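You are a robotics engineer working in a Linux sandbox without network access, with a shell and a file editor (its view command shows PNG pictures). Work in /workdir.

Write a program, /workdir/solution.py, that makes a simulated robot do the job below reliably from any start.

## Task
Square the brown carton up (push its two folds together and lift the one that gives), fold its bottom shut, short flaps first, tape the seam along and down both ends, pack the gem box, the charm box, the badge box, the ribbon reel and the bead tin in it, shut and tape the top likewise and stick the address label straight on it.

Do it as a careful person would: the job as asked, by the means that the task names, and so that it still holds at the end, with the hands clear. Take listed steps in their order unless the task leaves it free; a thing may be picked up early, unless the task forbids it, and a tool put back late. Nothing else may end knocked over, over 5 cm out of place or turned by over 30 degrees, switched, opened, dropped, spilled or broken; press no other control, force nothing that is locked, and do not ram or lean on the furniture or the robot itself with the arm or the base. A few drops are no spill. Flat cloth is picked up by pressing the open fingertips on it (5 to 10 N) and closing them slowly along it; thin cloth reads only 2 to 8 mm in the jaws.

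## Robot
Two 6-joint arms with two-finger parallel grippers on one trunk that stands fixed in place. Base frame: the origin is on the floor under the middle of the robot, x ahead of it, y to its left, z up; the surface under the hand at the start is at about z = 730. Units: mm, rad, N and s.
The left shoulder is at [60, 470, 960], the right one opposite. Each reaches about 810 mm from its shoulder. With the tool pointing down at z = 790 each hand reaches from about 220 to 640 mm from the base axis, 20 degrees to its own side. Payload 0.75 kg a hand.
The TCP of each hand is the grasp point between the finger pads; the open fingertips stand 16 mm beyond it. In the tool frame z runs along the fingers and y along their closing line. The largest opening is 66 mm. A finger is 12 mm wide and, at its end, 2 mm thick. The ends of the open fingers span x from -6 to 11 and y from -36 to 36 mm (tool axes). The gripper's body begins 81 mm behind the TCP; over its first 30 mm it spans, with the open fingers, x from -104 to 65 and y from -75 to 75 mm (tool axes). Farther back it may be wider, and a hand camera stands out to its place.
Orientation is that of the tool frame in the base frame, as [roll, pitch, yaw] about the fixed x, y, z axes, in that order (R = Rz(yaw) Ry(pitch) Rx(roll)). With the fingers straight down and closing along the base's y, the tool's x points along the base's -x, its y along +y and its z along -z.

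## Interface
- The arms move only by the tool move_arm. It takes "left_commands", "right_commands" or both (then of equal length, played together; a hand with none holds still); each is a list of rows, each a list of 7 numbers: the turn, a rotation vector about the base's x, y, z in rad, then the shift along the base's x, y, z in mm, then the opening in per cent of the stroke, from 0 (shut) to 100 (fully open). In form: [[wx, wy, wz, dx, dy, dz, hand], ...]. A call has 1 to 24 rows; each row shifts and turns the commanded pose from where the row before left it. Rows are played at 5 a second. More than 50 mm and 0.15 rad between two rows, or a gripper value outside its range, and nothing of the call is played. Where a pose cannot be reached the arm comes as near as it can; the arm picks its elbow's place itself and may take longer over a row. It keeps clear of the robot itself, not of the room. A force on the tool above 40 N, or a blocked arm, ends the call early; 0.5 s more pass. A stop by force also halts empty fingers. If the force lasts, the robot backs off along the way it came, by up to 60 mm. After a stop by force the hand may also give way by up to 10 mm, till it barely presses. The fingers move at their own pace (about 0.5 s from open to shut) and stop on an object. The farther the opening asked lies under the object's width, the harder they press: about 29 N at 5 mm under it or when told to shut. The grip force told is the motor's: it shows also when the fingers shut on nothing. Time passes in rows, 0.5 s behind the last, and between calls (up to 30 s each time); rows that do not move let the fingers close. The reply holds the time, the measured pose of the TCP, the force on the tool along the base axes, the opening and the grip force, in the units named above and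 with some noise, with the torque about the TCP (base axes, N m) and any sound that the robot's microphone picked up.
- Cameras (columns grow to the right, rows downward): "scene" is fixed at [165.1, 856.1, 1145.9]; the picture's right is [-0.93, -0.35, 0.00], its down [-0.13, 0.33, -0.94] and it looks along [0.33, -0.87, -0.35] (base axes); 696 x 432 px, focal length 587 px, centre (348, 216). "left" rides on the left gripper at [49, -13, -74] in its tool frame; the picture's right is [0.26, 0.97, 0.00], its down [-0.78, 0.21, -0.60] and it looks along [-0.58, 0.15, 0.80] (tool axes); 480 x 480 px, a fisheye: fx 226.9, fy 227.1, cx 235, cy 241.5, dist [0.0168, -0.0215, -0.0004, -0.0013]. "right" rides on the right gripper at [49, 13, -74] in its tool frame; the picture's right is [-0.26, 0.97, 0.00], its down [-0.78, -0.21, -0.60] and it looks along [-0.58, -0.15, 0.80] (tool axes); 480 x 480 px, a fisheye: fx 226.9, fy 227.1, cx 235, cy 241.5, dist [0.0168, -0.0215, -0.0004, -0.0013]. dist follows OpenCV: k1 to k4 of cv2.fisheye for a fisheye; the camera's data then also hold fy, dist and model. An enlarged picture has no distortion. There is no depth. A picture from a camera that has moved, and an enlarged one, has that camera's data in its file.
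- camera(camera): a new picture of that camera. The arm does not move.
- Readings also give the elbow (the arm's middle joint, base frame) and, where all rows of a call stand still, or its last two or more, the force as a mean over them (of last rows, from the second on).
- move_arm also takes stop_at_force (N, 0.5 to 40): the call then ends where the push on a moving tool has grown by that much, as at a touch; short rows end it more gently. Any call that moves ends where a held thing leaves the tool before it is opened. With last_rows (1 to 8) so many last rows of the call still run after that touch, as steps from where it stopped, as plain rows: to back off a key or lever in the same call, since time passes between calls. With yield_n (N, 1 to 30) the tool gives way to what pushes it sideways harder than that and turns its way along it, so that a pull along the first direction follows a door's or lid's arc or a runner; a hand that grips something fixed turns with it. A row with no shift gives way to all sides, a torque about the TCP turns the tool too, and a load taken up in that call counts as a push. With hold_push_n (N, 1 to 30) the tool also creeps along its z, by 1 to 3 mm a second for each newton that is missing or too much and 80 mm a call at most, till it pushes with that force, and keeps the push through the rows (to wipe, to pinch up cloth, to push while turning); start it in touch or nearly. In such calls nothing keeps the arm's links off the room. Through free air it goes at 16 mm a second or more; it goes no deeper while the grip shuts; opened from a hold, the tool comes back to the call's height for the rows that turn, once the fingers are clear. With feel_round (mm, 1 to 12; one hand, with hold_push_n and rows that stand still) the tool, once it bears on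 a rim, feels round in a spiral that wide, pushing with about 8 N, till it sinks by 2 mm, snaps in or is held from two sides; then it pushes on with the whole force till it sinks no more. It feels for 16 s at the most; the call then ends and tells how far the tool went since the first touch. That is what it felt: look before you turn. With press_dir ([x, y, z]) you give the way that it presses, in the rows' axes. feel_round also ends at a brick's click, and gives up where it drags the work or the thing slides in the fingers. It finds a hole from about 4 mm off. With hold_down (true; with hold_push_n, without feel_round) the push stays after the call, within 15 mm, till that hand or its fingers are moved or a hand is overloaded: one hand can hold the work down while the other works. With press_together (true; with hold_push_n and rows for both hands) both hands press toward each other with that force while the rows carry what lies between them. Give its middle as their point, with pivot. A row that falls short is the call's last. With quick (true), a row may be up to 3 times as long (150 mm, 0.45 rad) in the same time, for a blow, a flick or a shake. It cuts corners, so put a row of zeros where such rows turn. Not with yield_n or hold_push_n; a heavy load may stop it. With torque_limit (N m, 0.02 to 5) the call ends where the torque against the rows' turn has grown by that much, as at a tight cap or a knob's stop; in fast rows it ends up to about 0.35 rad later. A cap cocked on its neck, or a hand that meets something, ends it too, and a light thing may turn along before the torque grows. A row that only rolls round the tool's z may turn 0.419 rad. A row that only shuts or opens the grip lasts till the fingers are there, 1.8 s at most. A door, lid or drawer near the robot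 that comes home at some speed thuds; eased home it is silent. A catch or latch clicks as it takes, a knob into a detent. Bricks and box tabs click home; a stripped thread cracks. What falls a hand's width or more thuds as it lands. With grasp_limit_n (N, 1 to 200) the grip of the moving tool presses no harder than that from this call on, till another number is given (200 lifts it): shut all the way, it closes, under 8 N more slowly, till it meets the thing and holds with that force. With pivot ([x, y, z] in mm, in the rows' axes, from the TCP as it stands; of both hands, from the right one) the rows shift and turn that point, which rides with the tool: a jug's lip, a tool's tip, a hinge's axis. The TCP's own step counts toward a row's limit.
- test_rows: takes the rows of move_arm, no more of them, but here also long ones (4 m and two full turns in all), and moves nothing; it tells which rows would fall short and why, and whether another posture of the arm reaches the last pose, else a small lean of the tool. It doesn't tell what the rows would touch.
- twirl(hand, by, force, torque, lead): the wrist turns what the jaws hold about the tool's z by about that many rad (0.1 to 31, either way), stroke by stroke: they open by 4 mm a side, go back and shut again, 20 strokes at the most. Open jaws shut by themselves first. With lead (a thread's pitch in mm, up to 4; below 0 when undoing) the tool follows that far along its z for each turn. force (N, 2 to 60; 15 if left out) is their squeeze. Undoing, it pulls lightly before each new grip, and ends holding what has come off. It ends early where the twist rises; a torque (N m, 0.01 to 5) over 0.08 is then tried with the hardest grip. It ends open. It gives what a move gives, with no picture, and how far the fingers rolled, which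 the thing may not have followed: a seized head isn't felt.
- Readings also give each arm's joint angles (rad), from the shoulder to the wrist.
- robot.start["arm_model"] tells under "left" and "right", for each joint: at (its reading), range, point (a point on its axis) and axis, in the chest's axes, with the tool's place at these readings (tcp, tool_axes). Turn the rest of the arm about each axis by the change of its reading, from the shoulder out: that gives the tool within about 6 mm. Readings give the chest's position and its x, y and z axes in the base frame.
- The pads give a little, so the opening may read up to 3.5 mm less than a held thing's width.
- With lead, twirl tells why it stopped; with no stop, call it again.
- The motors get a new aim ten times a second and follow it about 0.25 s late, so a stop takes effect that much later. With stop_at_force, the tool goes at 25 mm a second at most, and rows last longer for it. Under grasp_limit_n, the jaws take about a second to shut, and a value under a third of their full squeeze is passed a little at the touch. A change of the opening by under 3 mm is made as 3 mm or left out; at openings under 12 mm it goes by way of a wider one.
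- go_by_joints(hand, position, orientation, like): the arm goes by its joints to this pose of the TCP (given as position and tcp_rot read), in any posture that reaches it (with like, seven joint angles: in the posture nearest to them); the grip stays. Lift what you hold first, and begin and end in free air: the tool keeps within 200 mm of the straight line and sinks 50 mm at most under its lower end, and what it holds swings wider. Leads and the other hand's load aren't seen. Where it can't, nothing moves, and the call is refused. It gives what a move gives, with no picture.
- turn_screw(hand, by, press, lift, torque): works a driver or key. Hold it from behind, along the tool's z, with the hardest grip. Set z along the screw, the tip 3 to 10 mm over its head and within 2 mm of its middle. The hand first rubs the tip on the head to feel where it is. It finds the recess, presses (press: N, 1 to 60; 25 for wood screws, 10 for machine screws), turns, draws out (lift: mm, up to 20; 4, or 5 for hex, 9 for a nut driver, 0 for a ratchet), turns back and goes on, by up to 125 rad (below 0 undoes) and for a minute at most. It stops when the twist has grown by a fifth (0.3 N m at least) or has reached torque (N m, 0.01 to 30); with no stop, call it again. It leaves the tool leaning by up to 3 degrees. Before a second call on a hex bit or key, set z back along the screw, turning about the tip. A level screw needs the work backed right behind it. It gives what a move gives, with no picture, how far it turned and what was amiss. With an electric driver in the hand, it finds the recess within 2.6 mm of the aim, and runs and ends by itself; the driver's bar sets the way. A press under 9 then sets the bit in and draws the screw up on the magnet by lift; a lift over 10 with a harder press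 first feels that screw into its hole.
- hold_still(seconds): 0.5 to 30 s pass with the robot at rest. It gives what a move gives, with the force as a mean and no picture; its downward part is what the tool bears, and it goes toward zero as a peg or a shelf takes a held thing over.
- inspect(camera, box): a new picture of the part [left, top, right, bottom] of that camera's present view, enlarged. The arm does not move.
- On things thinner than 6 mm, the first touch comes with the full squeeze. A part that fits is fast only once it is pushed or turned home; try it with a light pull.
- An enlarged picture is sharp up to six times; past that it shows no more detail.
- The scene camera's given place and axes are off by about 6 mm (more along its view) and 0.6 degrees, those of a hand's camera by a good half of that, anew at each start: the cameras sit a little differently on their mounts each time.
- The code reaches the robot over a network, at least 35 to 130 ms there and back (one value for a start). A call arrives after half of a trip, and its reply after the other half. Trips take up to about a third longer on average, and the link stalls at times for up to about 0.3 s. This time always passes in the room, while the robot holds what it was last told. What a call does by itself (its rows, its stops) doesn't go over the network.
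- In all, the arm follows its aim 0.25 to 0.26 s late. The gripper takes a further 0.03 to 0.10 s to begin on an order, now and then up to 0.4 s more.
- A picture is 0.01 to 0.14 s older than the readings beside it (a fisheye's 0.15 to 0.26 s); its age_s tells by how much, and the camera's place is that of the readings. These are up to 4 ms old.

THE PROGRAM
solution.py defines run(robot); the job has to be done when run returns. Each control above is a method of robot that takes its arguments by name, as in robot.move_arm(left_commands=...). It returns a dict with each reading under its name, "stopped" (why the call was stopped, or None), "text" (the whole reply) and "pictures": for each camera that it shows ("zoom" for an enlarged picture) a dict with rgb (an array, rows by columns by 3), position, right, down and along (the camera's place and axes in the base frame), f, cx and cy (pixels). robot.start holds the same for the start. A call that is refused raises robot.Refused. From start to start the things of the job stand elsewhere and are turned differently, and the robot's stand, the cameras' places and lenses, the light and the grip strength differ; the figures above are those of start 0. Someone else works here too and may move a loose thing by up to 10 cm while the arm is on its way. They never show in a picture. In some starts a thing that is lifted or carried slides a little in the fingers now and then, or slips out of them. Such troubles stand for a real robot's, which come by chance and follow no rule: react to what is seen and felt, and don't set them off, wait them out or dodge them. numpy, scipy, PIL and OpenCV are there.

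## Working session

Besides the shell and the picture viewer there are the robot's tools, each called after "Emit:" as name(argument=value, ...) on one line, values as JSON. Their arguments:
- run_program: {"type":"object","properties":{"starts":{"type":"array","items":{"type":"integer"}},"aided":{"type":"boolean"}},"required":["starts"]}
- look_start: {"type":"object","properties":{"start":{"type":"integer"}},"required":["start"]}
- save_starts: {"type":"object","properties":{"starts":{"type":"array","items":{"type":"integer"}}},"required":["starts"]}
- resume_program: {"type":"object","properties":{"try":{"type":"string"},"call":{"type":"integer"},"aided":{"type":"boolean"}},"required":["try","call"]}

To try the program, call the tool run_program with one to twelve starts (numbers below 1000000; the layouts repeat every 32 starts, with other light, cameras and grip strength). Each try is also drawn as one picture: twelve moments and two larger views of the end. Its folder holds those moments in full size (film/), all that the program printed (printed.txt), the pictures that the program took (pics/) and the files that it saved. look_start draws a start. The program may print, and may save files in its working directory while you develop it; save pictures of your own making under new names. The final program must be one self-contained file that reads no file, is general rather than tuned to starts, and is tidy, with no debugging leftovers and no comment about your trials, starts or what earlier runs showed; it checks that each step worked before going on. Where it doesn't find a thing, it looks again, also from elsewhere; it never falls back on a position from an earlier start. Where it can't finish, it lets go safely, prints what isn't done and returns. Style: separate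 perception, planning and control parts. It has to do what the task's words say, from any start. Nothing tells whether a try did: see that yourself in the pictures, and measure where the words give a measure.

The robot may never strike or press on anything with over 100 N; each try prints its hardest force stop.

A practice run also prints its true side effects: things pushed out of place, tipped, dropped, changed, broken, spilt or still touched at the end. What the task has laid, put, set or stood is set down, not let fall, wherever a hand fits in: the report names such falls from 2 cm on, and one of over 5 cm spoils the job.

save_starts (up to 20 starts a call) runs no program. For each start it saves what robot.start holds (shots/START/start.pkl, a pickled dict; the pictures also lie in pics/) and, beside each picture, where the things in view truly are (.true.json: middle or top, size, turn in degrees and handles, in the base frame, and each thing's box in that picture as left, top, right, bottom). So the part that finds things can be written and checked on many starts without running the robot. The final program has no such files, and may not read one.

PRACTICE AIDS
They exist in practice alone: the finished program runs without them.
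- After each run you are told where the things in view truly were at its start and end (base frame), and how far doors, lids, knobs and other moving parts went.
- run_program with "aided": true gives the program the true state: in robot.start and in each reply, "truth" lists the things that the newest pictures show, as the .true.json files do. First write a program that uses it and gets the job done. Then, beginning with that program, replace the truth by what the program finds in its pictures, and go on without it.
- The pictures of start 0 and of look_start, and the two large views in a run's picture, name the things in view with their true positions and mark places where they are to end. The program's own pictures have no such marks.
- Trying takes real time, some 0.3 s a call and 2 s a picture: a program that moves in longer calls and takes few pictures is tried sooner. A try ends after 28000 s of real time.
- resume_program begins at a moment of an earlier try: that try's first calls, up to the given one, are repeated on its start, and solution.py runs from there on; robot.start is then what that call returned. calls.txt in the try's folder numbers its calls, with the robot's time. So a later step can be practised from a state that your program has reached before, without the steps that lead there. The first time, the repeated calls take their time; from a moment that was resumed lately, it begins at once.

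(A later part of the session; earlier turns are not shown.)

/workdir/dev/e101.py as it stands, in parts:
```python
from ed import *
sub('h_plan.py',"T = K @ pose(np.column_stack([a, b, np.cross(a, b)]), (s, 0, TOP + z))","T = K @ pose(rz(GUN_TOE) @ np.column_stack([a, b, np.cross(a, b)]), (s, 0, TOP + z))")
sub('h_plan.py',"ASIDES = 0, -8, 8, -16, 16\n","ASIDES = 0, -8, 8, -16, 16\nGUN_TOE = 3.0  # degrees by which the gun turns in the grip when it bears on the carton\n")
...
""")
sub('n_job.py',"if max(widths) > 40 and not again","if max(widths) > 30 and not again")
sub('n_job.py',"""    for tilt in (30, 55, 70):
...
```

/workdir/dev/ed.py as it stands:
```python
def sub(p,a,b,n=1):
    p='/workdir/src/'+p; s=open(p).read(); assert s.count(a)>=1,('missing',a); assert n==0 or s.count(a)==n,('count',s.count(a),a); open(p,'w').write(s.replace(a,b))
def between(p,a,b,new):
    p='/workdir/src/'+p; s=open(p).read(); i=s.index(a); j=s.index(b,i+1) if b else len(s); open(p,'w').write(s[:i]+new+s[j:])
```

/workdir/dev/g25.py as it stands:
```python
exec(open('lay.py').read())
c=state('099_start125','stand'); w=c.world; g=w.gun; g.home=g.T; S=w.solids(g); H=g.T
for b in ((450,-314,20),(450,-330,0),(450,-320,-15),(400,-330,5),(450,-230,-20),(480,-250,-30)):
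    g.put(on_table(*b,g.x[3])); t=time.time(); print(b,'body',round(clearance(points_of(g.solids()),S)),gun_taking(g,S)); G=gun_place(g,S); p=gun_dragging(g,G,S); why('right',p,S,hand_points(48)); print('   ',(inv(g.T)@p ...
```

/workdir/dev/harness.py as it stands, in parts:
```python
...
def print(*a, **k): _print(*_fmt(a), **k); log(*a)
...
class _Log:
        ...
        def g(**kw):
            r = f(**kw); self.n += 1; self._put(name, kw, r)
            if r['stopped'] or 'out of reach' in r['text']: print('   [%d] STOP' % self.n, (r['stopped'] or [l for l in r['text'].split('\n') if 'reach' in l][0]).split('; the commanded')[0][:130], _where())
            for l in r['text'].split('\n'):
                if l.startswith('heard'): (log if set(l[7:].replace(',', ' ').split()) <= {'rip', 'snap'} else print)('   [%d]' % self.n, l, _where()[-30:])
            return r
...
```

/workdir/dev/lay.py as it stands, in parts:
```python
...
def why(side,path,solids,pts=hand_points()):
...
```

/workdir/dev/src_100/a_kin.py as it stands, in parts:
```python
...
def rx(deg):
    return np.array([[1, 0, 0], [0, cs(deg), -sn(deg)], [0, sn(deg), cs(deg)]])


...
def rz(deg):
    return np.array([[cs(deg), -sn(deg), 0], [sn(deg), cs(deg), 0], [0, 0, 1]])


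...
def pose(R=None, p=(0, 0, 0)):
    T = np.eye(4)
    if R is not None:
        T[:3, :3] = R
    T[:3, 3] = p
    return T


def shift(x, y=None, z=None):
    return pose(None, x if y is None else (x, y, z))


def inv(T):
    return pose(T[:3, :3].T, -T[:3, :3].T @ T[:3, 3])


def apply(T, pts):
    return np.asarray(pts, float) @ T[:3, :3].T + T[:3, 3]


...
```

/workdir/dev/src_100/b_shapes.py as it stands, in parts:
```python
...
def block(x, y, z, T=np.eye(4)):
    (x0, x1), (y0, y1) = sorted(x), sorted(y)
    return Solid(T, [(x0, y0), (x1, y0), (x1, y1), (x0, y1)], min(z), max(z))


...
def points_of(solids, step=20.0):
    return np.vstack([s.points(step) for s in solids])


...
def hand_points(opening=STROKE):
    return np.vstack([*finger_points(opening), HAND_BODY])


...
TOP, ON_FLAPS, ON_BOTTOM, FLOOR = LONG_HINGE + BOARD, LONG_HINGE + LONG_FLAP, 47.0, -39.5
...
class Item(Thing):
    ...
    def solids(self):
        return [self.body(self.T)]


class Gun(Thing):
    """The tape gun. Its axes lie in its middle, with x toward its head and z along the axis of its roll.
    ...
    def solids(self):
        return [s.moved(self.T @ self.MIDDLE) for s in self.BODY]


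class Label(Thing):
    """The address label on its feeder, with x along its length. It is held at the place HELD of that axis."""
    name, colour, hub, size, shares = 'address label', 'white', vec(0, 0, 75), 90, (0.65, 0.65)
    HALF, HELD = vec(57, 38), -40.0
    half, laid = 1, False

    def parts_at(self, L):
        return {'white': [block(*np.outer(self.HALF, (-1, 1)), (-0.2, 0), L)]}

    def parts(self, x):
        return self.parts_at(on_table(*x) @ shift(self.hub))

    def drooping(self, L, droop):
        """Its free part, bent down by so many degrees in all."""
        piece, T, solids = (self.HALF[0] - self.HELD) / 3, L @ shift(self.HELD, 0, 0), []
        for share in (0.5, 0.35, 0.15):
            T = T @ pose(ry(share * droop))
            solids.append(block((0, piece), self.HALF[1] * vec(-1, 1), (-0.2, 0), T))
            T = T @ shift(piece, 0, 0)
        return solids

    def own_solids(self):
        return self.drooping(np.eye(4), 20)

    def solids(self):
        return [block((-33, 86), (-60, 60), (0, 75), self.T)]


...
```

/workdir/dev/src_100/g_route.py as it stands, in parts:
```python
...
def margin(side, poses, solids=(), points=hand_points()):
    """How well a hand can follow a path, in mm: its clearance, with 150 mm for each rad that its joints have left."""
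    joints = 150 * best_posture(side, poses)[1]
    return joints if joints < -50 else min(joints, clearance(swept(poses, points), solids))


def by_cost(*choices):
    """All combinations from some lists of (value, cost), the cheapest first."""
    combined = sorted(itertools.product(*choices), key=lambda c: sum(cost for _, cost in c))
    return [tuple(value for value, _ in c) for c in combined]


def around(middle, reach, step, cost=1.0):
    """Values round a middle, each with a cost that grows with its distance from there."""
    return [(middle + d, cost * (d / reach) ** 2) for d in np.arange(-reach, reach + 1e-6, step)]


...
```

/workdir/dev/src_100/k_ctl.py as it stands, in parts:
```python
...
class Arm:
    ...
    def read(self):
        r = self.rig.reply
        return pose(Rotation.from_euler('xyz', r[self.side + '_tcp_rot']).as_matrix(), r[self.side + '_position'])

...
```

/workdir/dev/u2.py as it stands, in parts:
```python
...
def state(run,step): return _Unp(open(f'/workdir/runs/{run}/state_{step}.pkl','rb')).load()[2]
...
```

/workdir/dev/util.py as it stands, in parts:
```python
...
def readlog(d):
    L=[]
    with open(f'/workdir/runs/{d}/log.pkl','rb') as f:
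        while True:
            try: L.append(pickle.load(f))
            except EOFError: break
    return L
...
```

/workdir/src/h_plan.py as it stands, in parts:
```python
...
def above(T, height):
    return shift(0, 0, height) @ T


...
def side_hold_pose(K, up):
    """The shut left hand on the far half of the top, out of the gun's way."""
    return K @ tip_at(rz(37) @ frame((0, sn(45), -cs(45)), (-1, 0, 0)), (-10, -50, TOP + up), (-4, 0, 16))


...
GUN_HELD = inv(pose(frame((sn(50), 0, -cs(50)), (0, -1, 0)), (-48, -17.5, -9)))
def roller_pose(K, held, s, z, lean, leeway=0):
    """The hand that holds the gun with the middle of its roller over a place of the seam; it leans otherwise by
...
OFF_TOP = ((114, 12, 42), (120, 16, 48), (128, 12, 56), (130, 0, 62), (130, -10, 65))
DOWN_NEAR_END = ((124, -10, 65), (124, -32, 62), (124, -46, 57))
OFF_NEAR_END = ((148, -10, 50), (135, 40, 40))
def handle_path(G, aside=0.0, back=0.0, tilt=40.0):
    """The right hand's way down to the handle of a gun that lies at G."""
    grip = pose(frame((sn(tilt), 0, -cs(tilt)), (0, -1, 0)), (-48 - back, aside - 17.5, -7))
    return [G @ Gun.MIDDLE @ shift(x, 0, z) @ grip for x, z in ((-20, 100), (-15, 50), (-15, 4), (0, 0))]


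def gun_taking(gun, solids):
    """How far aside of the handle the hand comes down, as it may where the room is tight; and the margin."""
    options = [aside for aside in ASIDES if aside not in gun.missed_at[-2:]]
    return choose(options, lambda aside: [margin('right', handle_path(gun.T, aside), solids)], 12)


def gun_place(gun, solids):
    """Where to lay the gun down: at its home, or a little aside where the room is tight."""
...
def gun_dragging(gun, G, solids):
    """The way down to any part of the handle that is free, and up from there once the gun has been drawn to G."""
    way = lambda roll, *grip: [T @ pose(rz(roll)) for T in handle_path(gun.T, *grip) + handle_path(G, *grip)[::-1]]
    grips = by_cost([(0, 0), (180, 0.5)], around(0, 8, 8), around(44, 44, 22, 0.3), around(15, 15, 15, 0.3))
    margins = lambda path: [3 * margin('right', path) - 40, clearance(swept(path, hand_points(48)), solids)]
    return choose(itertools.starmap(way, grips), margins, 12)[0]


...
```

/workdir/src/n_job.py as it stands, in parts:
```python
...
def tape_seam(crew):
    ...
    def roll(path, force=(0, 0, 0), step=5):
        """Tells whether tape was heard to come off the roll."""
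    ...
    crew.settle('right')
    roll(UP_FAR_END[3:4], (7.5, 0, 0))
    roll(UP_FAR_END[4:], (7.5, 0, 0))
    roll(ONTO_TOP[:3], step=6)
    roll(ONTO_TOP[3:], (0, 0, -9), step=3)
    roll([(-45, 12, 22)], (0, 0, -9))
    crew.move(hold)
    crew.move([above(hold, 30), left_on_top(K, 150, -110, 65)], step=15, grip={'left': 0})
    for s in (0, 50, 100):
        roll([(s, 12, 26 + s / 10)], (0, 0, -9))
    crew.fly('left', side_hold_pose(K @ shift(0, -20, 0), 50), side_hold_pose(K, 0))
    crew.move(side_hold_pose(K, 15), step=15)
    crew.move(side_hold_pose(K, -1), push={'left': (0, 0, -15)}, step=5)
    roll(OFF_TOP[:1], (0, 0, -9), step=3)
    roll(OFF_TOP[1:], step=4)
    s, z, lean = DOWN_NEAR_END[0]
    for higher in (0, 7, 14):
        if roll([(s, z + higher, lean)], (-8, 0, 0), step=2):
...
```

View /workdir/runs/101_start189/film.png

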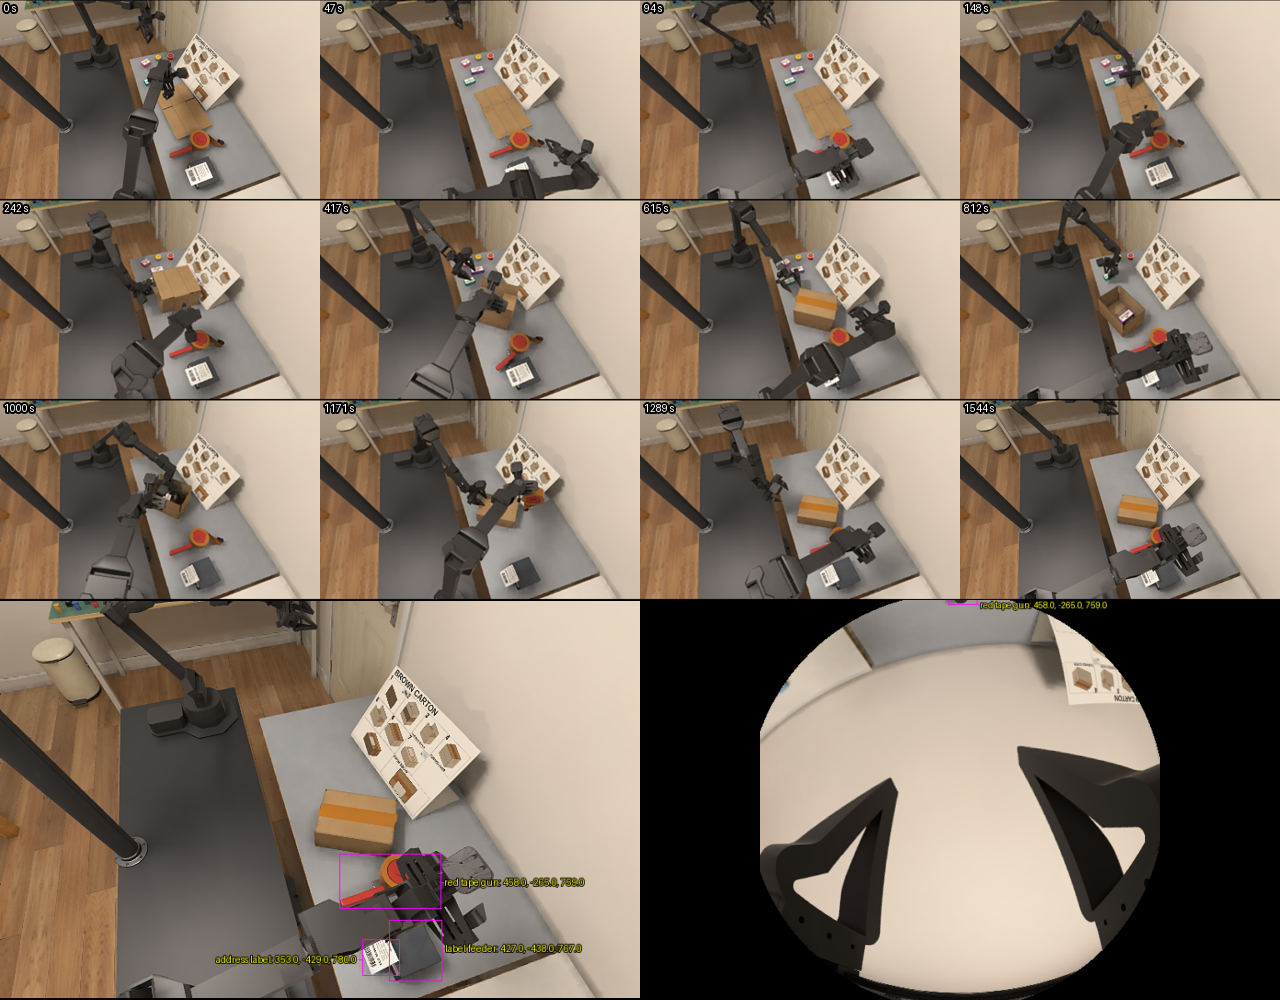

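```bash
cd /workdir/dev; cat > g31.py <<'E'
exec(open('u2.py').read())
last=None
for n,name,kw,r in readlog('101_start189'):
    for t in r.get('truth',[]):
        if t['name'] in('address label',):
            k=tuple(np.round(t.get('middle',t.get('top')))); 
            if last is None or np.abs(np.subtract(k,last)).max()>1: print(n,name,round(r['t']),k,t.get('turn'), 'prev seen at',ln if last else None); last=k
            ln=n
E
python3 g31.py; cat ../runs/101_start189/log.txt | sed -n 1,110p | cut -c1-150 | grep -v "roll\|TG\|tg "
```

```text
[85] == survey 85 (cpu 13) [469  38   5   2]
[85]    table 730.1 E 245 gun [ 450.8 -286.1] label [ 398.4 -441.3    1.3] shares [9.3 9.5 8.1 8.6 9.4 9.1 9.7 8.1]
[92] carton [469  38   5 730   2   0   0   0   0   0] 0.84 err [ 5.  -5.2 -0.5] -0.8 | BBF=0 BTF=0 BW=178 FBF=0 FTF=0 LBF=0 LTF=0 LW=2 RBF=-0 RTF=-0
[104] carton [461  74  -3 730   2   0   0   0   0   0] 0.91 err [-3.1 31.  -0. ] -8.8 | BBF=0 BTF=0 BW=178 FBF=0 FTF=0 LBF=0 LTF=0 LW=2 RBF=-0 RTF=-0
[112]       unsettled right [ 1.1 -0.4  1.2] [ 2.2 -7.5  0.2 -9.6 -0.  12. ]
[117]       unsettled left [-1.1  0.2 -1.3] [  0.8  -8.2   9.5 -10.3  -5.9   2.2]
[123]    ledge 0.53 5 -0.8 [-112.7  -12.9    3.3]
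[141] carton [463  75   0 730  91   2   0  -3   6   0] 0.77 err [ 2.2 -4.5 -0.3] -0.5 | BBF=-0 BTF=0 BW=89 FBF=-0 FTF=0 LBF=0 LTF=0 LW=91 RBF=2 RTF=-0
[142] == square 142 (cpu 4) [463  75   0  91]
[142] INJECT
[145] tape gun [ 452 -286    1  728] 0.93 err [ 2.9 -4.7] -0.7
[154] tape gun [ 449 -313   21  729] 0.89 err [ 3.1 -5.7] 0.7
[155]    gun now [ 449.1 -312.7   20.7  729.1]
[155] spot [415 -60 148  92  20  29 -12  49  36  51  56  76  49  37]
[163]       unsettled left [2.1 1.1 0.3] [ 0.1 -8.7 -2.5 -1.6  6.2 -3.2]
[178] carton [413 -58 149 731  85  -1   0   0   0 121] 0.82 err [ 4.2 -3.4  0.7] -0.3 | BBF=-1 BTF=0 BW=95 FBF=-0 FTF=0 LBF=0 LTF=0 LW=85 RBF=1 RTF=-0
[179] == stand 179 (cpu 21) [413 -58 149  85]
[179] spot [415 -60 148  92  20  29 -12  49  36  51  56  76  49  37]
[186]    short [ 4.6 10.3  1.9] [-11.9   5.    1.2]
[188]    [188] STOP stopped in row 2 (right hand): the held thing left the tool <shut_carton:2354 fold_short_flaps:2166>
[190]    pinch [18.5, 16.4]
[201] carton [409 -63 144 730  89  84  85  -1  -1 121] 0.83 err [ 3.8 -3.6  0.3] 0.1 | BBF=-1 BTF=0 BW=91 FBF=-1 FTF=1 LBF=89 LTF=0 LW=89 RBF=90 RTF=-
[201] spot [415 -60 148  92  24  45 -12  51  56  76  49  37]
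[206]    near [0.6 0.2 0.4]
[207]    near [0.6 0.3 0.2]
[208]    near [ 0.6 -1.  -0.3]
[209]    near [ 0.5 -1.5  2.2]
[210]    near [ 0.8 -0.7  2.8]
[223] hold [2.3 1.9 3.7]
[231] carton [412 -69 144 730  94  90  91  92  90 121] 0.64 err [ 5.6  0.7 -0.1] -1.4 | BBF=90 BTF=-2 BW=88 FBF=90 FTF=1 LBF=92 LTF=0 LW=92 RBF=92 RTF
[234] tape gun [ 450 -313   21  729] 0.93 err [ 3.8 -5.6] 0.5
[234] drag gun
[243] tape gun [ 452 -266    0  728] 0.99 err [ 5.9 41.4] -20.2
[243] gun aside 0 19.81
[247] tape gun [ 449 -266    0  729] 0.86 err [ 1.  -4.8] -0.2
[251]       unsettled right [1.2 0.1 1.5] [-0.6 -2.2 -1.1 -4.1  3.6 -0.4]
[252] gun width 21.8
[254]    light 24.8 21.8
[258]    gun 0.89 [-3.6 -1.7  2.9]
[263]       unsettled right [-0.2  0.2 -0.2] [ 2.5 -0.1  1.2 -1.7 -2.4 -4.9]
[264]    [264] heard: rip ut_carton:2358 tape_seam:2305>
[265]    [265] heard: rip ut_carton:2358 tape_seam:2306>
[267]    [267] heard: rip ut_carton:2358 tape_seam:2308>
[268]    [268] heard: rip, rip ut_carton:2358 tape_seam:2309>
[272]    [272] heard: rip, rip ut_carton:2358 tape_seam:2313>
[273]    [273] heard: rip, rip ut_carton:2358 tape_seam:2313>
[274]    [274] heard: rip, rip ut_carton:2358 tape_seam:2313>
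[286]    [286] heard: rip ut_carton:2358 tape_seam:2321>
[287]    [287] heard: rip ut_carton:2358 tape_seam:2324>
[288]    [288] heard: rip ut_carton:2358 tape_seam:2324>
[294]    [294] heard: snap n:2358 tape_seam:2330 go:1804>
[306] carton [409 -77 147 731  93  90  90  88  90 121] 0.71 err [ 3.8 -3.8  0.9] -0.9 | BBF=90 BTF=0 BW=88 FBF=90 FTF=1 LBF=90 LTF=0 LW=92 RBF=90 RTF=
[312]    tape + + + + + + + + + + + + + 9 9
[313] == tape 313 (cpu 41) [409 -77 147  93]
[313] turn [429.3 -32.4] 16.05
[343] carton [429 -29  70 731  88   0   0   1   1  47] 0.78 err [ 4.6 -3.6  0.7] -0.4 | BBF=90 BTF=0 BW=88 FBF=90 FTF=1 LBF=90 LTF=0 LW=92 RBF=90 RTF=
[344] == turn 344 (cpu 2) [429 -29  70  88]
[347] gem box [423 323  -2 727] 0.92 err [ 8.9 -3.6] -0.7
[347] spot [390  45 142  90  39  24  53  62  42  63]
[364] carton [390  45 142 730  87   1   0   1   2  47] 0.80 err [ 8.4 -4.7  0.2] -0.6 | BBF=90 BTF=1 BW=88 FBF=90 FTF=1 LBF=90 LTF=0 LW=92 RBF=90 RTF=
[371] gem box [423 323  -2 729] 0.98 err [ 8.8 -3.6] -0.8
[374] pick gem box 20.0 23.0 0.0 0.0 48.3 [-1.   0.7 -1.9]
[378]    held [-2.3 -0.1 -1.4 -0.4  0.5  0.3] 0.99
[381] carton [390  47 143 730  87   0  -1   1   3  47] 0.85 err [ 6.8 -1.9  0.1] -0.4 | BBF=90 BTF=1 BW=88 FBF=90 FTF=1 LBF=90 LTF=0 LW=92 RBF=90 RTF=
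[384]    down [-0.3 -0.6 -0.4]
[385]    down [ 0.2 -0.1 -0.4]
[389]    in gem b True [ 1.4  0.5 -1.5] []
[389] gem box [419  50  53 735] 0.97 err [ 4.8 -2.3] 0.0
[392] badge box [338 237 189 730] 0.72 err [ 6.5 -4.8] -0.4
[392] spot [330 -60 112  30  21  30  20]
[407] carton [328 -57 113 731  86  -2  -1   1   2  47] 0.87 err [ 4.6 -4.   0.8] 0.1 | BBF=90 BTF=1 BW=88 FBF=90 FTF=1 LBF=90 LTF=0 LW=92 RBF=90 RTF=-
[414] badge box [336 238 188 729] 0.95 err [ 3.6 -4.2] -0.8
[418]       unsettled left [-0.7 -0.5  0.9] [-2.5  1.3 -2.1  0.7  7.8  3.2]
[420] pick badge box 20.0 23.0 0.0 0.0 43.3 [-2.2  2.  -1.3]
[426]    held [ 1.9  0.4 -0.7 -3.7 -0.7  0.3] 0.94
[429] carton [327 -56 113 731  87   0  -2   1   4  47] 0.97 err [ 3.4 -2.5  0.8] 0.4 | BBF=90 BTF=1 BW=88 FBF=90 FTF=1 LBF=90 LTF=0 LW=92 RBF=90 RTF=-
[434]       unsettled left [-0.4 -0.3 -1.5] [ -0.9   8.2 -16.   -5.8   4.4  -4.7]
[435]    down [-0.3 -0.4 -0.8]
[436]    down [-0.7 -0.7 -5.2]
[440]    in badge True [-4.6  1.6 -0.7] []
[440] badge box [343 -19  23 737] 0.96 err [ 5.4 -4.1] -1.1
[443] ribbon reel [567 430  -2 730] 1.00 err [ 8.7 -4.9] 27.0
[443] spot [405  30 135 105  35  49  27]
[461] carton [409  27 134 731  86   1  -1   0   4  47] 0.81 err [ 9.3 -6.8  0.6] -0.7 | BBF=90 BTF=1 BW=88 FBF=90 FTF=1 LBF=90 LTF=0 LW=92 RBF=90 RTF=
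[468] ribbon reel [565 430  -1 732] 1.00 err [ 7.1 -5.1] 27.6
[472]       unsettled left [1.2 0.4 1. ] [-4.1  1.2 -5.7  5.7 -1.1 -4.7]
[474] pick ribbon reel 20.0 23.0 0 0 50.4 [ 1.2  1.6 -0.4]
[478]    held [-1.1 -0.3  0.3  0.9 -0.1  0. ] 1.0
[481] carton [409  28 134 730  87   0   0   0   4  47] 0.87 err [ 8.4 -4.2  0.5] -0.5 | BBF=90 BTF=1 BW=88 FBF=90 FTF=1 LBF=90 LTF=0 LW=92 RBF=90 RTF=
[486]       unsettled left [0.5 0.4 0.1] [ -2.2 -10.2  12.4   4.5 -11.2  -3.2]AttributeError: 'NoneType' object has no attribute 'rint'

The above exception was the direct cause of the following exception:

Traceback (most recent call last):
  File "/workdir/dev/g31.py", line 6, in <module>
    k=tuple(np.round(t.get('middle',t.get('top'))));
            ~~~~~~~~^^^^^^^^^^^^^^^^^^^^^^^^^^^^^^
TypeError: loop of ufunc does not support argument 0 of type NoneType which has no callable rint method
```

```bash
cd /workdir/dev; grep -n "^class Label" -A48 ../src/b_shapes.py; cat tp3.py; grep -n "^class Gun" -A36 ../src/b_shapes.py
```

```text
203:class Label(Thing):
204-    """The address label on its feeder, with x along its length. It is held at the place HELD of that axis."""
205-    name, colour, hub, size, shares = 'address label', 'white', vec(0, 0, 75), 90, (0.65, 0.65)
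206-    HALF, HELD = vec(57, 38), -40.0
207-    half, laid = 1, False
208-
209-    def parts_at(self, L):
210-        return {'white': [block(*np.outer(self.HALF, (-1, 1)), (-0.2, 0), L)]}
211-
212-    def parts(self, x):
213-        return self.parts_at(on_table(*x) @ shift(self.hub))
214-
215-    def drooping(self, L, droop):
216-        """Its free part, bent down by so many degrees in all."""
217-        piece, T, solids = (self.HALF[0] - self.HELD) / 3, L @ shift(self.HELD, 0, 0), []
218-        for share in (0.5, 0.35, 0.15):
219-            T = T @ pose(ry(share * droop))
220-            solids.append(block((0, piece), self.HALF[1] * vec(-1, 1), (-0.2, 0), T))
221-            T = T @ shift(piece, 0, 0)
222-        return solids
223-
224-    def own_solids(self):
225-        return self.drooping(np.eye(4), 20)
226-
227-    def solids(self):
228-        return [block((-33, 86), (-60, 60), (0, 75), self.T)]
229-
230-
231-class Carton(Thing):
232-    """Its further figures are the angle between its walls, the bends of the four flaps that are to be shut next, and
233-    the height of its middle when it stands. While it lies that height is 0, and its place is that of its front wall."""
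234-    name, colour, size, span = 'carton', 'brown', 240, 68
235-    pinch = 18.0
236-
237-    @property
238-    def wall(self):
239-        return self.x[4]
240-
241-    @property
242-    def bends(self):
243-        return self.x[5:9]
244-
245-    @property
246-    def rise(self):
247-        return round(self.x[9])
248-
249-    @property
250-    def K(self):
251-        return self.middle(self.x)
from u2 import *
import re
for d in sorted(glob.glob('/workdir/runs/%s_start*'%sys.argv[1])):
    run=d[14:]; L={n:r for n,name,kw,r in readlog(run) if name=='camera'}; cur=None; rows=[]; ph='B'; last=''
    for l in open(d+'/log.txt'):
        if '== pack' in l: ph='T'
        m=re.search(r'\] carton \[(.*?)\] \S+ err \[(.*?)\] (\S+)',l)
        if m: K=(np.array(m[1].split(),float),float(m[3]))
        if re.search(r'\]    gun 0',l): cur=dict(ph=ph,o=[],tape='',K=K); rows.append(cur)
        m=re.search(r'\[(\d+)\]\s+TG gun',l)
        if m and len(cur['o'])<3:
            T={t['name']:t for t in L[int(m[1])]['truth']}; g=T['red tape gun']; c=T['brown carton']; yaw=cur['K'][0][2]+wrap(c['yaw']-cur['K'][0][2],180)
            y=vec(-sn(yaw),cs(yaw),0); x=vec(cs(yaw),sn(yaw),0); cc=np.array(c['centre']); mid=cc-y*np.sign((cc[:2]-cur['K'][0][:2])@y[:2])*76.75
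            G=np.array(g['centre']); H=np.array(g['handles'][0]); R=G+(G-H)/np.linalg.norm(G-H)*141
            dy=wrap(g['yaw']-c['yaw'],180)
            cur['o'].append('s%4.0f lat%4.0f yaw%3.0f(%3.0f)'%((R-mid)@x,(R-mid)@y,dy,wrap(yaw-cur['K'][0][2])))
        m=re.search(r'   tape (.*)',l)
        if m and cur: cur['tape']=''.join('+' if (t=='+' or (t!='?' and float(t)>2.5)) else '?' if t=='?' else '.' for t in m[1].split())
    for r in rows: print(run[9:],r['ph'],r['tape'][9:13].ljust(4),'%3d %4.1f'%(r['K'][0][4],r['K'][1]),' | '.join(r['o']))
182:class Gun(Thing):
183-    """The tape gun. Its axes lie in its middle, with x toward its head and z along the axis of its roll.
184-    It belongs at `home`; it is `astray` from being taken till it has been put back there."""
185-    name, colour, hub, shares = 'tape gun', 'orange', vec(35.5, 9.5, 53), (0.6, 0.35)
186-    home, astray, missed_at = None, False, ()
187-    MIDDLE, ROLL, ROLLER = shift(0, 0, 29), shift(35.5, 9.5, 0), vec(141.5, -50.5, 0)
188-    BODY = [drum(56, (-29, 29), ROLL), block((-154, 0), (-29, -6), (-15, 15)), block((70, 154), (-63, -5), (-29, 29))]
189-
190-    def parts_at(self, G):
191-        return {'red': [drum(37.5, (23.8, 24), G @ self.ROLL), block((-153, -23), (-27, -8), (-12, 12), G)]}
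192-
193-    def parts(self, x):
194-        return self.parts_at(on_table(*x) @ self.MIDDLE)
195-
196-    def own_solids(self):
197-        return self.BODY
198-
199-    def solids(self):
200-        return [s.moved(self.T @ self.MIDDLE) for s in self.BODY]
201-
202-
203-class Label(Thing):
204-    """The address label on its feeder, with x along its length. It is held at the place HELD of that axis."""
205-    name, colour, hub, size, shares = 'address label', 'white', vec(0, 0, 75), 90, (0.65, 0.65)
206-    HALF, HELD = vec(57, 38), -40.0
207-    half, laid = 1, False
208-
209-    def parts_at(self, L):
210-        return {'white': [block(*np.outer(self.HALF, (-1, 1)), (-0.2, 0), L)]}
211-
212-    def parts(self, x):
213-        return self.parts_at(on_table(*x) @ shift(self.hub))
214-
215-    def drooping(self, L, droop):
216-        """Its free part, bent down by so many degrees in all."""
217-        piece, T, solids = (self.HALF[0] - self.HELD) / 3, L @ shift(self.HELD, 0, 0), []
218-        for share in (0.5, 0.35, 0.15):
```

```bash
cd /workdir/dev; cat > g31.py <<'E'
exec(open('u2.py').read())
last={}
for n,name,kw,r in readlog('101_start189'):
    for t in r.get('truth',[]):
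        if t['name'] in('address label','label feeder'):
            k=np.r_[t['centre'],t['yaw']]; nm=t['name']
            if nm not in last or np.abs(k-last[nm][0]).max()>1: print(n,name,round(r.get('t',0)),nm,k, 'prev seen at',last.get(nm,(0,0))[1]); last[nm]=[k,n]
            last[nm][1]=n
E
python3 g31.py; sed -n 385,416p ../runs/101_start189/calls.txt | cut -c1-150
```

```text
0 start 0 address label [ 398. -436.  805.  -88.] prev seen at 0
5 move_arm 7 label feeder [ 424. -435.  767.  -88.] prev seen at 0
150 move_arm 267 address label [ 402. -440.  811.  -87.] prev seen at 149
150 move_arm 267 label feeder [ 427. -438.  767.  -87.] prev seen at 149
151 move_arm 269 address label [ 401. -440.  805.  -87.] prev seen at 150
236 move_arm 462 address label [ 380. -447.  837.  -88.] prev seen at 235
237 move_arm 463 address label [ 353. -431.  781.  -89.] prev seen at 236
238 move_arm 467 address label [ 353. -430.  780.  -87.] prev seen at 237
385 727.1 s move_arm
386 728.5 s move_arm
387 732.0 s move_arm
388 733.0 s hold_still
389 733.2 s camera
390 737.3 s move_arm
391 738.4 s hold_still
392 738.5 s camera
393 769.4 s move_arm
394 772.7 s move_arm
395 773.7 s move_arm
396 775.1 s move_arm
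397 776.5 s move_arm
398 779.3 s move_arm
399 780.3 s move_arm
400 781.9 s move_arm
401 783.5 s move_arm
402 786.4 s move_arm
403 787.5 s hold_still
404 787.6 s camera
405 790.7 s move_arm
406 791.8 s hold_still
407 791.9 s camera
408 793.2 s move_arm
409 794.3 s hold_still
410 794.4 s camera
411 798.3 s move_arm
412 799.9 s move_arm
413 801.0 s hold_still
414 801.1 s camera
415 802.0 s move_arm
416 803.0 s move_arm
```

```bash
cd /workdir/dev; python3 tp3.py 100 | cut -c1-220 | grep " B "; sed -n '/^def tape_shown/,/^$/p' ../src/e_see.py | tail -22; grep -n "def _tg" -A14 *.py | head -30
```

```text
128 B +..+  93 -1.6 s-119 lat   4 yaw -4(  2) | s  38 lat -10 yaw -6(  5) | s  94 lat  21 yaw-22(  5)
128 B ++++  92 -0.5 s-116 lat  -2 yaw  3(  0) | s  40 lat  -8 yaw  1(  0) | s  89 lat  21 yaw-11(  0)
129 B ++..  92 -2.4 s-120 lat   3 yaw -3(  2) | s  36 lat -10 yaw -6(  5) | s  92 lat -17 yaw -6(  5)
129 B ++++  90 -0.6 s-122 lat   6 yaw -2(  1) | s  31 lat   6 yaw -2(  1) | s  91 lat   2 yaw -1(  1)
131 B +++.  93 -0.2 s-121 lat  10 yaw -6(  0) | s  30 lat  -3 yaw -6(  2) | s  89 lat  33 yaw-20(  2)
131 B ++++  93  0.1 s-124 lat   5 yaw -3(  0) | s  27 lat   5 yaw -3(  0) | s  84 lat   6 yaw -3(  0)
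132 B ++++  93 -0.1 s-121 lat   4 yaw -5(  0) | s  31 lat   3 yaw -4(  0) | s  91 lat   2 yaw -4(  1)
134 B ++++  94  0.1 s-113 lat   3 yaw -3(  1) | s  40 lat   3 yaw -2(  1) | s  92 lat  -1 yaw -2(  1)
137 B ++++  93 -1.2 s-119 lat   5 yaw -3(  1) | s  26 lat   2 yaw -4(  2) | s  87 lat   2 yaw -5(  2)
138 B ++++  93 -0.7 s-118 lat   5 yaw -2(  1) | s  36 lat   1 yaw -2(  1) | s  90 lat   2 yaw -3(  1)
139 B ++++  92 -1.3 s-114 lat   5 yaw -3(  1) | s  42 lat  -8 yaw -5(  4) | s  92 lat  -3 yaw -9(  4)
140 B ++..  93 -3.2 s-121 lat   6 yaw -6(  3) | s  32 lat  -6 yaw -8(  6) | s  90 lat -16 yaw -8(  6)
140 B ++++  89 -1.3 s-122 lat   7 yaw -3(  1) | s  29 lat  -2 yaw -5(  3) | s  90 lat  -4 yaw -7(  4)
148 B ++++  94 -0.8 s-119 lat   9 yaw -5(  1) | s  34 lat  -5 yaw -6(  3) | s  95 lat  30 yaw-20(  4)
154 B ++..  91 -1.1 s-121 lat   6 yaw -3(  1) | s  35 lat -11 yaw -6(  5) | s  89 lat -13 yaw -6(  5)
154 B ++++  89 -1.5 s-123 lat   9 yaw -3(  2) | s  30 lat   5 yaw -3(  2) | s  89 lat   3 yaw -2(  2)
157 B ++++  93 -1.5 s-120 lat   3 yaw -3(  1) | s  34 lat  -3 yaw -3(  2) | s  87 lat  -6 yaw -6(  3)
def tape_shown(views, K):
    """For each stretch of the seam and of both ends, how much redder it is than the card beside it; infinite for one
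    that no view shows."""
    stretches = [((s, 0, TOP), UP) for s in np.linspace(-90, 90, 11)]
    stretches += [((end * (LONG + BOARD), 0, TOP - z), vec(end, 0, 0)) for end in (1, -1) for z in (18, 28)]
    across = np.outer([(7, 10, 13), (-7, -10, -13), (42, 48, 54), (-42, -48, -54)], (0, 1, 0))
    logs = [np.log(cv2.GaussianBlur(v.rgb.astype(np.float32), (0, 0), 0.7) + 5) for v in views]
    found = []
    for point, normal in stretches:
        pts, seen = apply(K, point + across), []
        for v, image in zip(views, logs):
            px, rays = v.project(pts), pts - v.eye
            hidden = any((s.entry(v.eye, rays) < 1).any() for s in v.screens)
            if not hidden and sample(v.free, px).min() > 0.5 and unit(rays[0]) @ K[:3, :3] @ normal < -0.12:
                red = np.median((sample(image, px) @ (1, -1, 0)).reshape(4, 3), 1)
                seen.append(red[:2].min() - red[2:].mean())
        found.append(max(seen, default=np.inf))
    return np.array(found)

harness.py:55:def _tg(K, held, path):
harness.py-56-    if not _TG or not _G['log'].truth or tuple(path[-1][:2]) not in ((-45, 12), (100, 12), (124, -10)) or len(path) > 1: return
harness.py-57-    log = _G['log']; arm = _G['crew'].arm['right']; log.camera(camera='scene'); T = log.fresh; g = T.get('red tape gun'); c = T.get('brown carton')
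harness.py-58-    if g and c:
harness.py-59-        G = arm.at @ held
harness.py-60-        globals()['log']('      TG gun', (np.array(g['centre']) - G[:3, 3]) @ K[:3, :3], {k: v for k, v in g.items() if k in ('yaw', 'tilt')}, 'lean %.0f' % (90 - np.degrees(np.arcsin(-G[2, 0]))), 'carton', apply(inv(K), c['centre']), c['yaw'], c.get('tilt'))
harness.py-61-class _Pick(_pk.Pickler):
harness.py-62-    def persistent_id(self, o):
harness.py-63-        if isinstance(o, _Log): return 'log'
harness.py-64-        if isinstance(o, type) and o.__name__ in globals() and globals()[o.__name__] is o and o.__module__ == Crew.__module__: return o.__name__
harness.py-65-class _Unpick(_pk.Unpickler):
harness.py-66-    def persistent_load(self, n): return _G['log'] if n == 'log' else globals()[n]
harness.py-67-def _key(r): return '%.0f_%.0f_%.0f' % (r['left_position'][0] // 1, r['right_position'][1] // 1, r['t'] // 1)
harness.py-68-def run(robot):
harness.py-69-    log = _G['log'] = _Log(robot); first = 0
```

```bash
cd /workdir/dev; cat > g32.py <<'E'
exec(open('lay.py').read())
runs={}
for d in sorted(glob.glob('/workdir/runs/09[7-9]_start*')+glob.glob('/workdir/runs/10[01]_start*')):
    if os.path.exists(d+'/state_square.pkl'): runs[int(d.split('start')[1])%32]=d[14:]
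old=Label.solids
new=lambda self: old(self)+[block((-57,-33),(-38,38),(70,76),self.T)]
for k in sorted(runs):
    w=state(runs[k],'square').world; g=w.gun; g.home=g.T; g.missed_at=(); out=[]
    for f in (old,new):
        Label.solids=f; S=[s for s in w.label.solids()]; a,m=gun_taking(g,S); out.append((a,round(m)))
    print(k,runs[k],out,np.round(w.label.x[:3]),np.round(g.x[:3]))
c=state('101_start189','stand'); w=c.world; g=w.gun; S=w.solids(g); print(g.x, g.home[:3,3])
for f in (old,new):
    Label.solids=f; S=w.solids(g); G=gun_place(g,S); p=gun_dragging(g,G,S); Label.solids=new; S=w.solids(g); why('right',p,S,hand_points(48)); print('   ',(inv(g.T)@p[3])[:3,3], (inv(g.T)@p[3])[:3,2]*100, (inv(g.T)@p[3])[0,0].round(), gun_taking(g,S))
E
python3 g32.py; grep -n "^class World" -A32 ../src/b_shapes.py
```

```text
0 100_start128 [(0, 24), (0, 24)] [ 535. -497.    6.] [ 505. -328.    2.]
1 100_start129 [(0, 32), (0, 32)] [ 514. -444.   -0.] [ 499. -284.    1.]
2 099_start98 [(0, 38), (0, 38)] [ 608. -438.    8.] [ 503. -281.    2.]
3 100_start131 [(0, 33), (0, 33)] [ 590. -507.   24.] [ 452. -330.    2.]
4 100_start132 [(0, 29), (0, 29)] [ 411. -412.    4.] [ 451. -228.    3.]
5 099_start101 [(0, 32), (0, 32)] [ 522. -387.    0.] [ 506. -227.    2.]
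6 100_start134 [(0, 32), (0, 32)] [ 465. -439.   -0.] [ 448. -279.    2.]
7 101_start167 [(0, 20), (0, 20)] [ 559. -560.   22.] [ 446. -380.    2.]
8 099_start104 [(16, 15), (16, 13)] [ 445. -432.  -27.] [ 504. -276.    2.]
9 100_start137 [(16, 16), (16, 16)] [ 414. -431.   -9.] [ 450. -283.    1.]
10 100_start138 [(0, 59), (0, 59)] [ 514. -347.   18.] [ 459. -180.    2.]
11 100_start139 [(0, 23), (0, 23)] [ 577. -503.   11.] [ 506. -329.    2.]
12 100_start140 [(0, 59), (0, 59)] [ 557. -417.   28.] [ 446. -235.    1.]
13 101_start173 [(0, 23), (0, 23)] [ 510. -412.    0.] [ 543. -235.    0.]
14 101_start174 [(0, 32), (0, 32)] [ 469. -438.   -0.] [ 453. -277.    1.]
15 101_start175 [(0, 19), (0, 19)] [ 471. -540.   -0.] [ 456. -381.    2.]
16 101_start176 [(0, 17), (0, 17)] [ 483. -442.   12.] [ 499. -281.    1.]
17 101_start177 [(0, 16), (0, 16)] [ 417. -504.    4.] [ 498. -331.    2.]
18 101_start178 [(0, 47), (0, 47)] [ 514. -443.    9.] [ 454. -279.    2.]
19 101_start179 [(0, 32), (0, 32)] [ 466. -392.   -0.] [ 451. -233.    2.]
20 100_start148 [(0, 46), (0, 46)] [ 627. -336.  -25.] [ 557. -178.    2.]
21 099_start117 [(0, 34), (0, 34)] [ 394. -420.    5.] [ 451. -232.    2.]
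22 099_start118 [(0, 54), (0, 49)] [ 515. -382.   -9.] [ 461. -224.    3.]
23 097_start87 [(16, 16), (16, 16)] [ 402. -532.    3.] [ 454. -377.    2.]
24 101_start184 [(0, 56), (0, 56)] [ 571. -394.  -10.] [ 451. -231.    2.]
25 101_start185 [(0, 35), (0, 35)] [ 452. -512.   24.] [ 445. -335.    1.]
26 100_start154 [(0, 62), (0, 62)] [ 547. -358.   24.] [ 450. -183.    2.]
27 101_start187 [(0, 32), (0, 32)] [ 538. -490.  -17.] [ 453. -330.    2.]
28 099_start124 [(0, 43), (0, 43)] [ 493. -437.    1.] [ 453. -277.    2.]
29 101_start189 [(16, 16), (16, 16)] [ 398. -441.    1.] [ 451. -286.    2.]
30 097_start94 [(0, 29), (0, 29)] [ 399. -465.    1.] [ 444. -282.    1.]
31 099_start127 [(0, 49), (0, 49)] [ 477. -400.   22.] [ 455. -227.    2.]
[ 449. -313.   21.  729.] [ 451. -286.  730.]
   right 48 s11=30 s11=8 s11=-2 s10=-4 s10=26 s10=41 s0=44 s10=64
    [-136.  -10.   22.] [   0.    0. -100.] -1.0 (16, -15.1005043747856)
   right 48 s11=30 s11=8 s11=-2 s10=-4 s10=26 s10=41 s0=44 s10=64
    [-136.  -10.   22.] [   0.    0. -100.] -1.0 (16, -15.1005043747856)
283:class World:
284-    """What is known of the table and the things on it."""
285-
286-    def __init__(self):
287-        self.carton, self.gun, self.label = Carton(), Gun(), Label()
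288-        self.items = [Item('gem box', 'purple', 50, 28, length=100), Item('badge box', 'teal', 45, 25, length=75),
289-                      Item('ribbon reel', 'red', 52, 28, disc=21), Item('bead tin', 'yellow', 54, 26, disc=22.5),
290-                      Item('charm box', 'pink', 50, 30, length=60)]
291-        self.loose = [self.carton, self.gun, *self.items, self.label]
292-        self.packed = []
293-        self.table, self.edge = TABLE + 80, 200.0
294-        self.board = block((0, 400), (-500, 500), (-100, 500), pose(ry(27), (600, 0, TABLE)))
295-
296-    @property
297-    def unpacked(self):
298-        return [item for item in self.items if item not in self.packed]
299-
300-    @property
301-    def top(self):
302-        return block((self.edge, 1200), (-900, 900), (0, self.table))
303-
304-    @property
305-    def aisle(self):
306-        """Where the floor shows in front of the table."""
307-        return block((-900, self.edge + 10), (-2000, 2000), (self.table - 1, self.table))
308-
309-    def solids(self, *without):
310-        """All that stands on or by the table, but for some things."""
311-        things = [t for t in self.loose if t.x is not None and not t.in_hand and t not in without]
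312-        return [*ROBOT_BODY, self.board] + [s for t in things for s in t.solids()]
```

```bash
cd /workdir/dev; cp -r ../src src_101; cat > e102.py <<'E'
from ed import *
sub('b_shapes.py',"""        return [block((-33, 86), (-60, 60), (0, 75), self.T)]
""","""        \"\"\"The feeder, and the end of the label that stands out from it.\"\"\"
        return [block((-33, 86), (-60, 60), (0, 75), self.T), block((-57, -33), (-38, 38), (70, 76), self.T)]
""")
between('h_plan.py',"    way = lambda roll, *grip:","    margins = lambda path: [3 *","""
    def way(roll, sway, *grip):
        path = handle_path(gun.T, *grip) + handle_path(G, *grip)[::-1]
        return [above(T, abs(sway) / 4) @ pose(rx(sway) @ rz(roll)) for T in path]

    grips = by_cost([(0, 0), (180, 0.5)], around(0, 12, 12, 2), around(0, 8, 8), around(44, 44, 22, 0.3), around(15, 15, 15, 0.3))
""")
sub('n_job.py',"""    for s in (0, 50, 100):
        roll([(s, 12, 26 + s / 10)]""","""    if carton.rise == ON_FLAPS:  # let go, the empty carton swings a little under the roller
        K = K @ pose(rz(2.5), (-45, 0, 0)) @ shift(45, 0, 0)
    for s in (0, 50, 100):
        roll([(s, 12, 26 + s / 10)]""")
E
python3 e102.py; diff -r src_101 ../src; python3 g25.py; cat > g33.py <<'E'
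exec(open('lay.py').read())
c=state('101_start189','stand'); w=c.world; g=w.gun; S=w.solids(g); t=time.time()
G=gun_place(g,S); p=gun_dragging(g,G,S); why('right',p,S,hand_points(48)); print('   ',(inv(g.T)@p[3])[:3,3], (inv(g.T)@p[3])[:3,2]*100, (inv(g.T)@p[3])[0,0].round(), gun_taking(g,S),time.time()-t, apply(p[3],hand_points(48))[:,2].min()-w.table)
for s in (173,179,184,175):
    c=state(f'101_start{s}','stand'); K=c.world.carton.K
    for r in (-6,0,2.5):
        K2=K@pose(rz(r),(-45,0,0))@shift(45,0,0)
        print(s,r,round(margin('right',[roller_pose(K2,GUN_HELD,*p,10) for p in ((0,12,26),(100,12,36))+OFF_TOP+DOWN_NEAR_END+OFF_NEAR_END],c.world.solids(c.world.carton,c.world.gun),np.vstack([hand_points(20), apply(GUN_HELD, points_of(Gun.BODY))]))), round(margin('left',[side_hold_pose(K2,60),side_hold_pose(K2,0)],c.world.solids(c.world.carton))))
E
python3 g33.py
```

```text
diff -r src_101/b_shapes.py ../src/b_shapes.py
228c228,229
<         return [block((-33, 86), (-60, 60), (0, 75), self.T)]
---
>         """The feeder, and the end of the label that stands out from it."""
>         return [block((-33, 86), (-60, 60), (0, 75), self.T), block((-57, -33), (-38, 38), (70, 76), self.T)]
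diff -r src_101/h_plan.py ../src/h_plan.py
160,161c160,165
<     way = lambda roll, *grip: [T @ pose(rz(roll)) for T in handle_path(gun.T, *grip) + handle_path(G, *grip)[::-1]]
<     grips = by_cost([(0, 0), (180, 0.5)], around(0, 8, 8), around(44, 44, 22, 0.3), around(15, 15, 15, 0.3))
---
> 
>     def way(roll, sway, *grip):
>         path = handle_path(gun.T, *grip) + handle_path(G, *grip)[::-1]
>         return [above(T, abs(sway) / 4) @ pose(rx(sway) @ rz(roll)) for T in path]
> 
>     grips = by_cost([(0, 0), (180, 0.5)], around(0, 12, 12, 2), around(0, 8, 8), around(44, 44, 22, 0.3), around(15, 15, 15, 0.3))
diff -r src_101/n_job.py ../src/n_job.py
327a328,329
>     if carton.rise == ON_FLAPS:  # let go, the empty carton swings a little under the roller
>         K = K @ pose(rz(2.5), (-45, 0, 0)) @ shift(45, 0, 0)
(450, -314, 20) body 4 (16, -16.194481997437094)
   right 26 s0=33 s11=11 s0=9 s11=3 s0=20 s0=5 s0=8 s0=33
    [-136.  -10.   25.] [ 49. -21. -85.] -1.0 2
(450, -330, 0) body 3 (16, -6.585468714208446)
   right 31 s10=36 s11=25 s11=18 s11=13 s0=33 s0=24 s0=28 s0=37
    [-114.  -10.   22.] [ 50.   0. -87.] -1.0 0
(450, -320, -15) body 4 (16, 14.004847696517004)
   right 28 s10=45 s10=31 s10=21 s10=14 s10=20 s10=25 s10=46 s10=59
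    [-92. -18.  22.] [ 26.  -0. -97.] -1.0 0
(400, -330, 5) body -7 (-16, -30.356410188078996)
   right 41 s0=52 s0=27 s0=16 s11=20 s10=20 s10=24 s10=45 s10=60
    [-114.  -17.   22.] [   0.    0. -100.] -1.0 0
(450, -230, -20) body -4 (-8, 14.932035526590766)
   right 25 s4=17 s4=17 s4=17 s4=14 s10=24 sing=25 s0=44 s0=59
    [-114.  -18.   22.] [ 26.  -0. -97.] -1.0 0
(480, -250, -30) body 20 (-16, 12.355759041140516)
   right 42 s4=13 s4=13 s4=13 s4=13 s11=22 s11=24 s10=37 s10=57
    [-136.  -18.   25.] [ -0.  21. -98.] -1.0 1
   right 22 s0=32 s11=11 s0=8 s11=3 s0=20 s0=5 s0=8 s0=33
    [-136.  -10.   25.] [ 49. -21. -85.] -1.0 (16, -15.1005043747856) 1.5501224994659424 2.340560025397508
173 -6 30 50
173 0 62 66
173 2.5 58 73
179 -6 18 85
179 0 25 67
179 2.5 23 60
184 -6 13 88
184 0 27 71
184 2.5 27 64
175 -6 25 61
175 0 52 77
175 2.5 48 83
```

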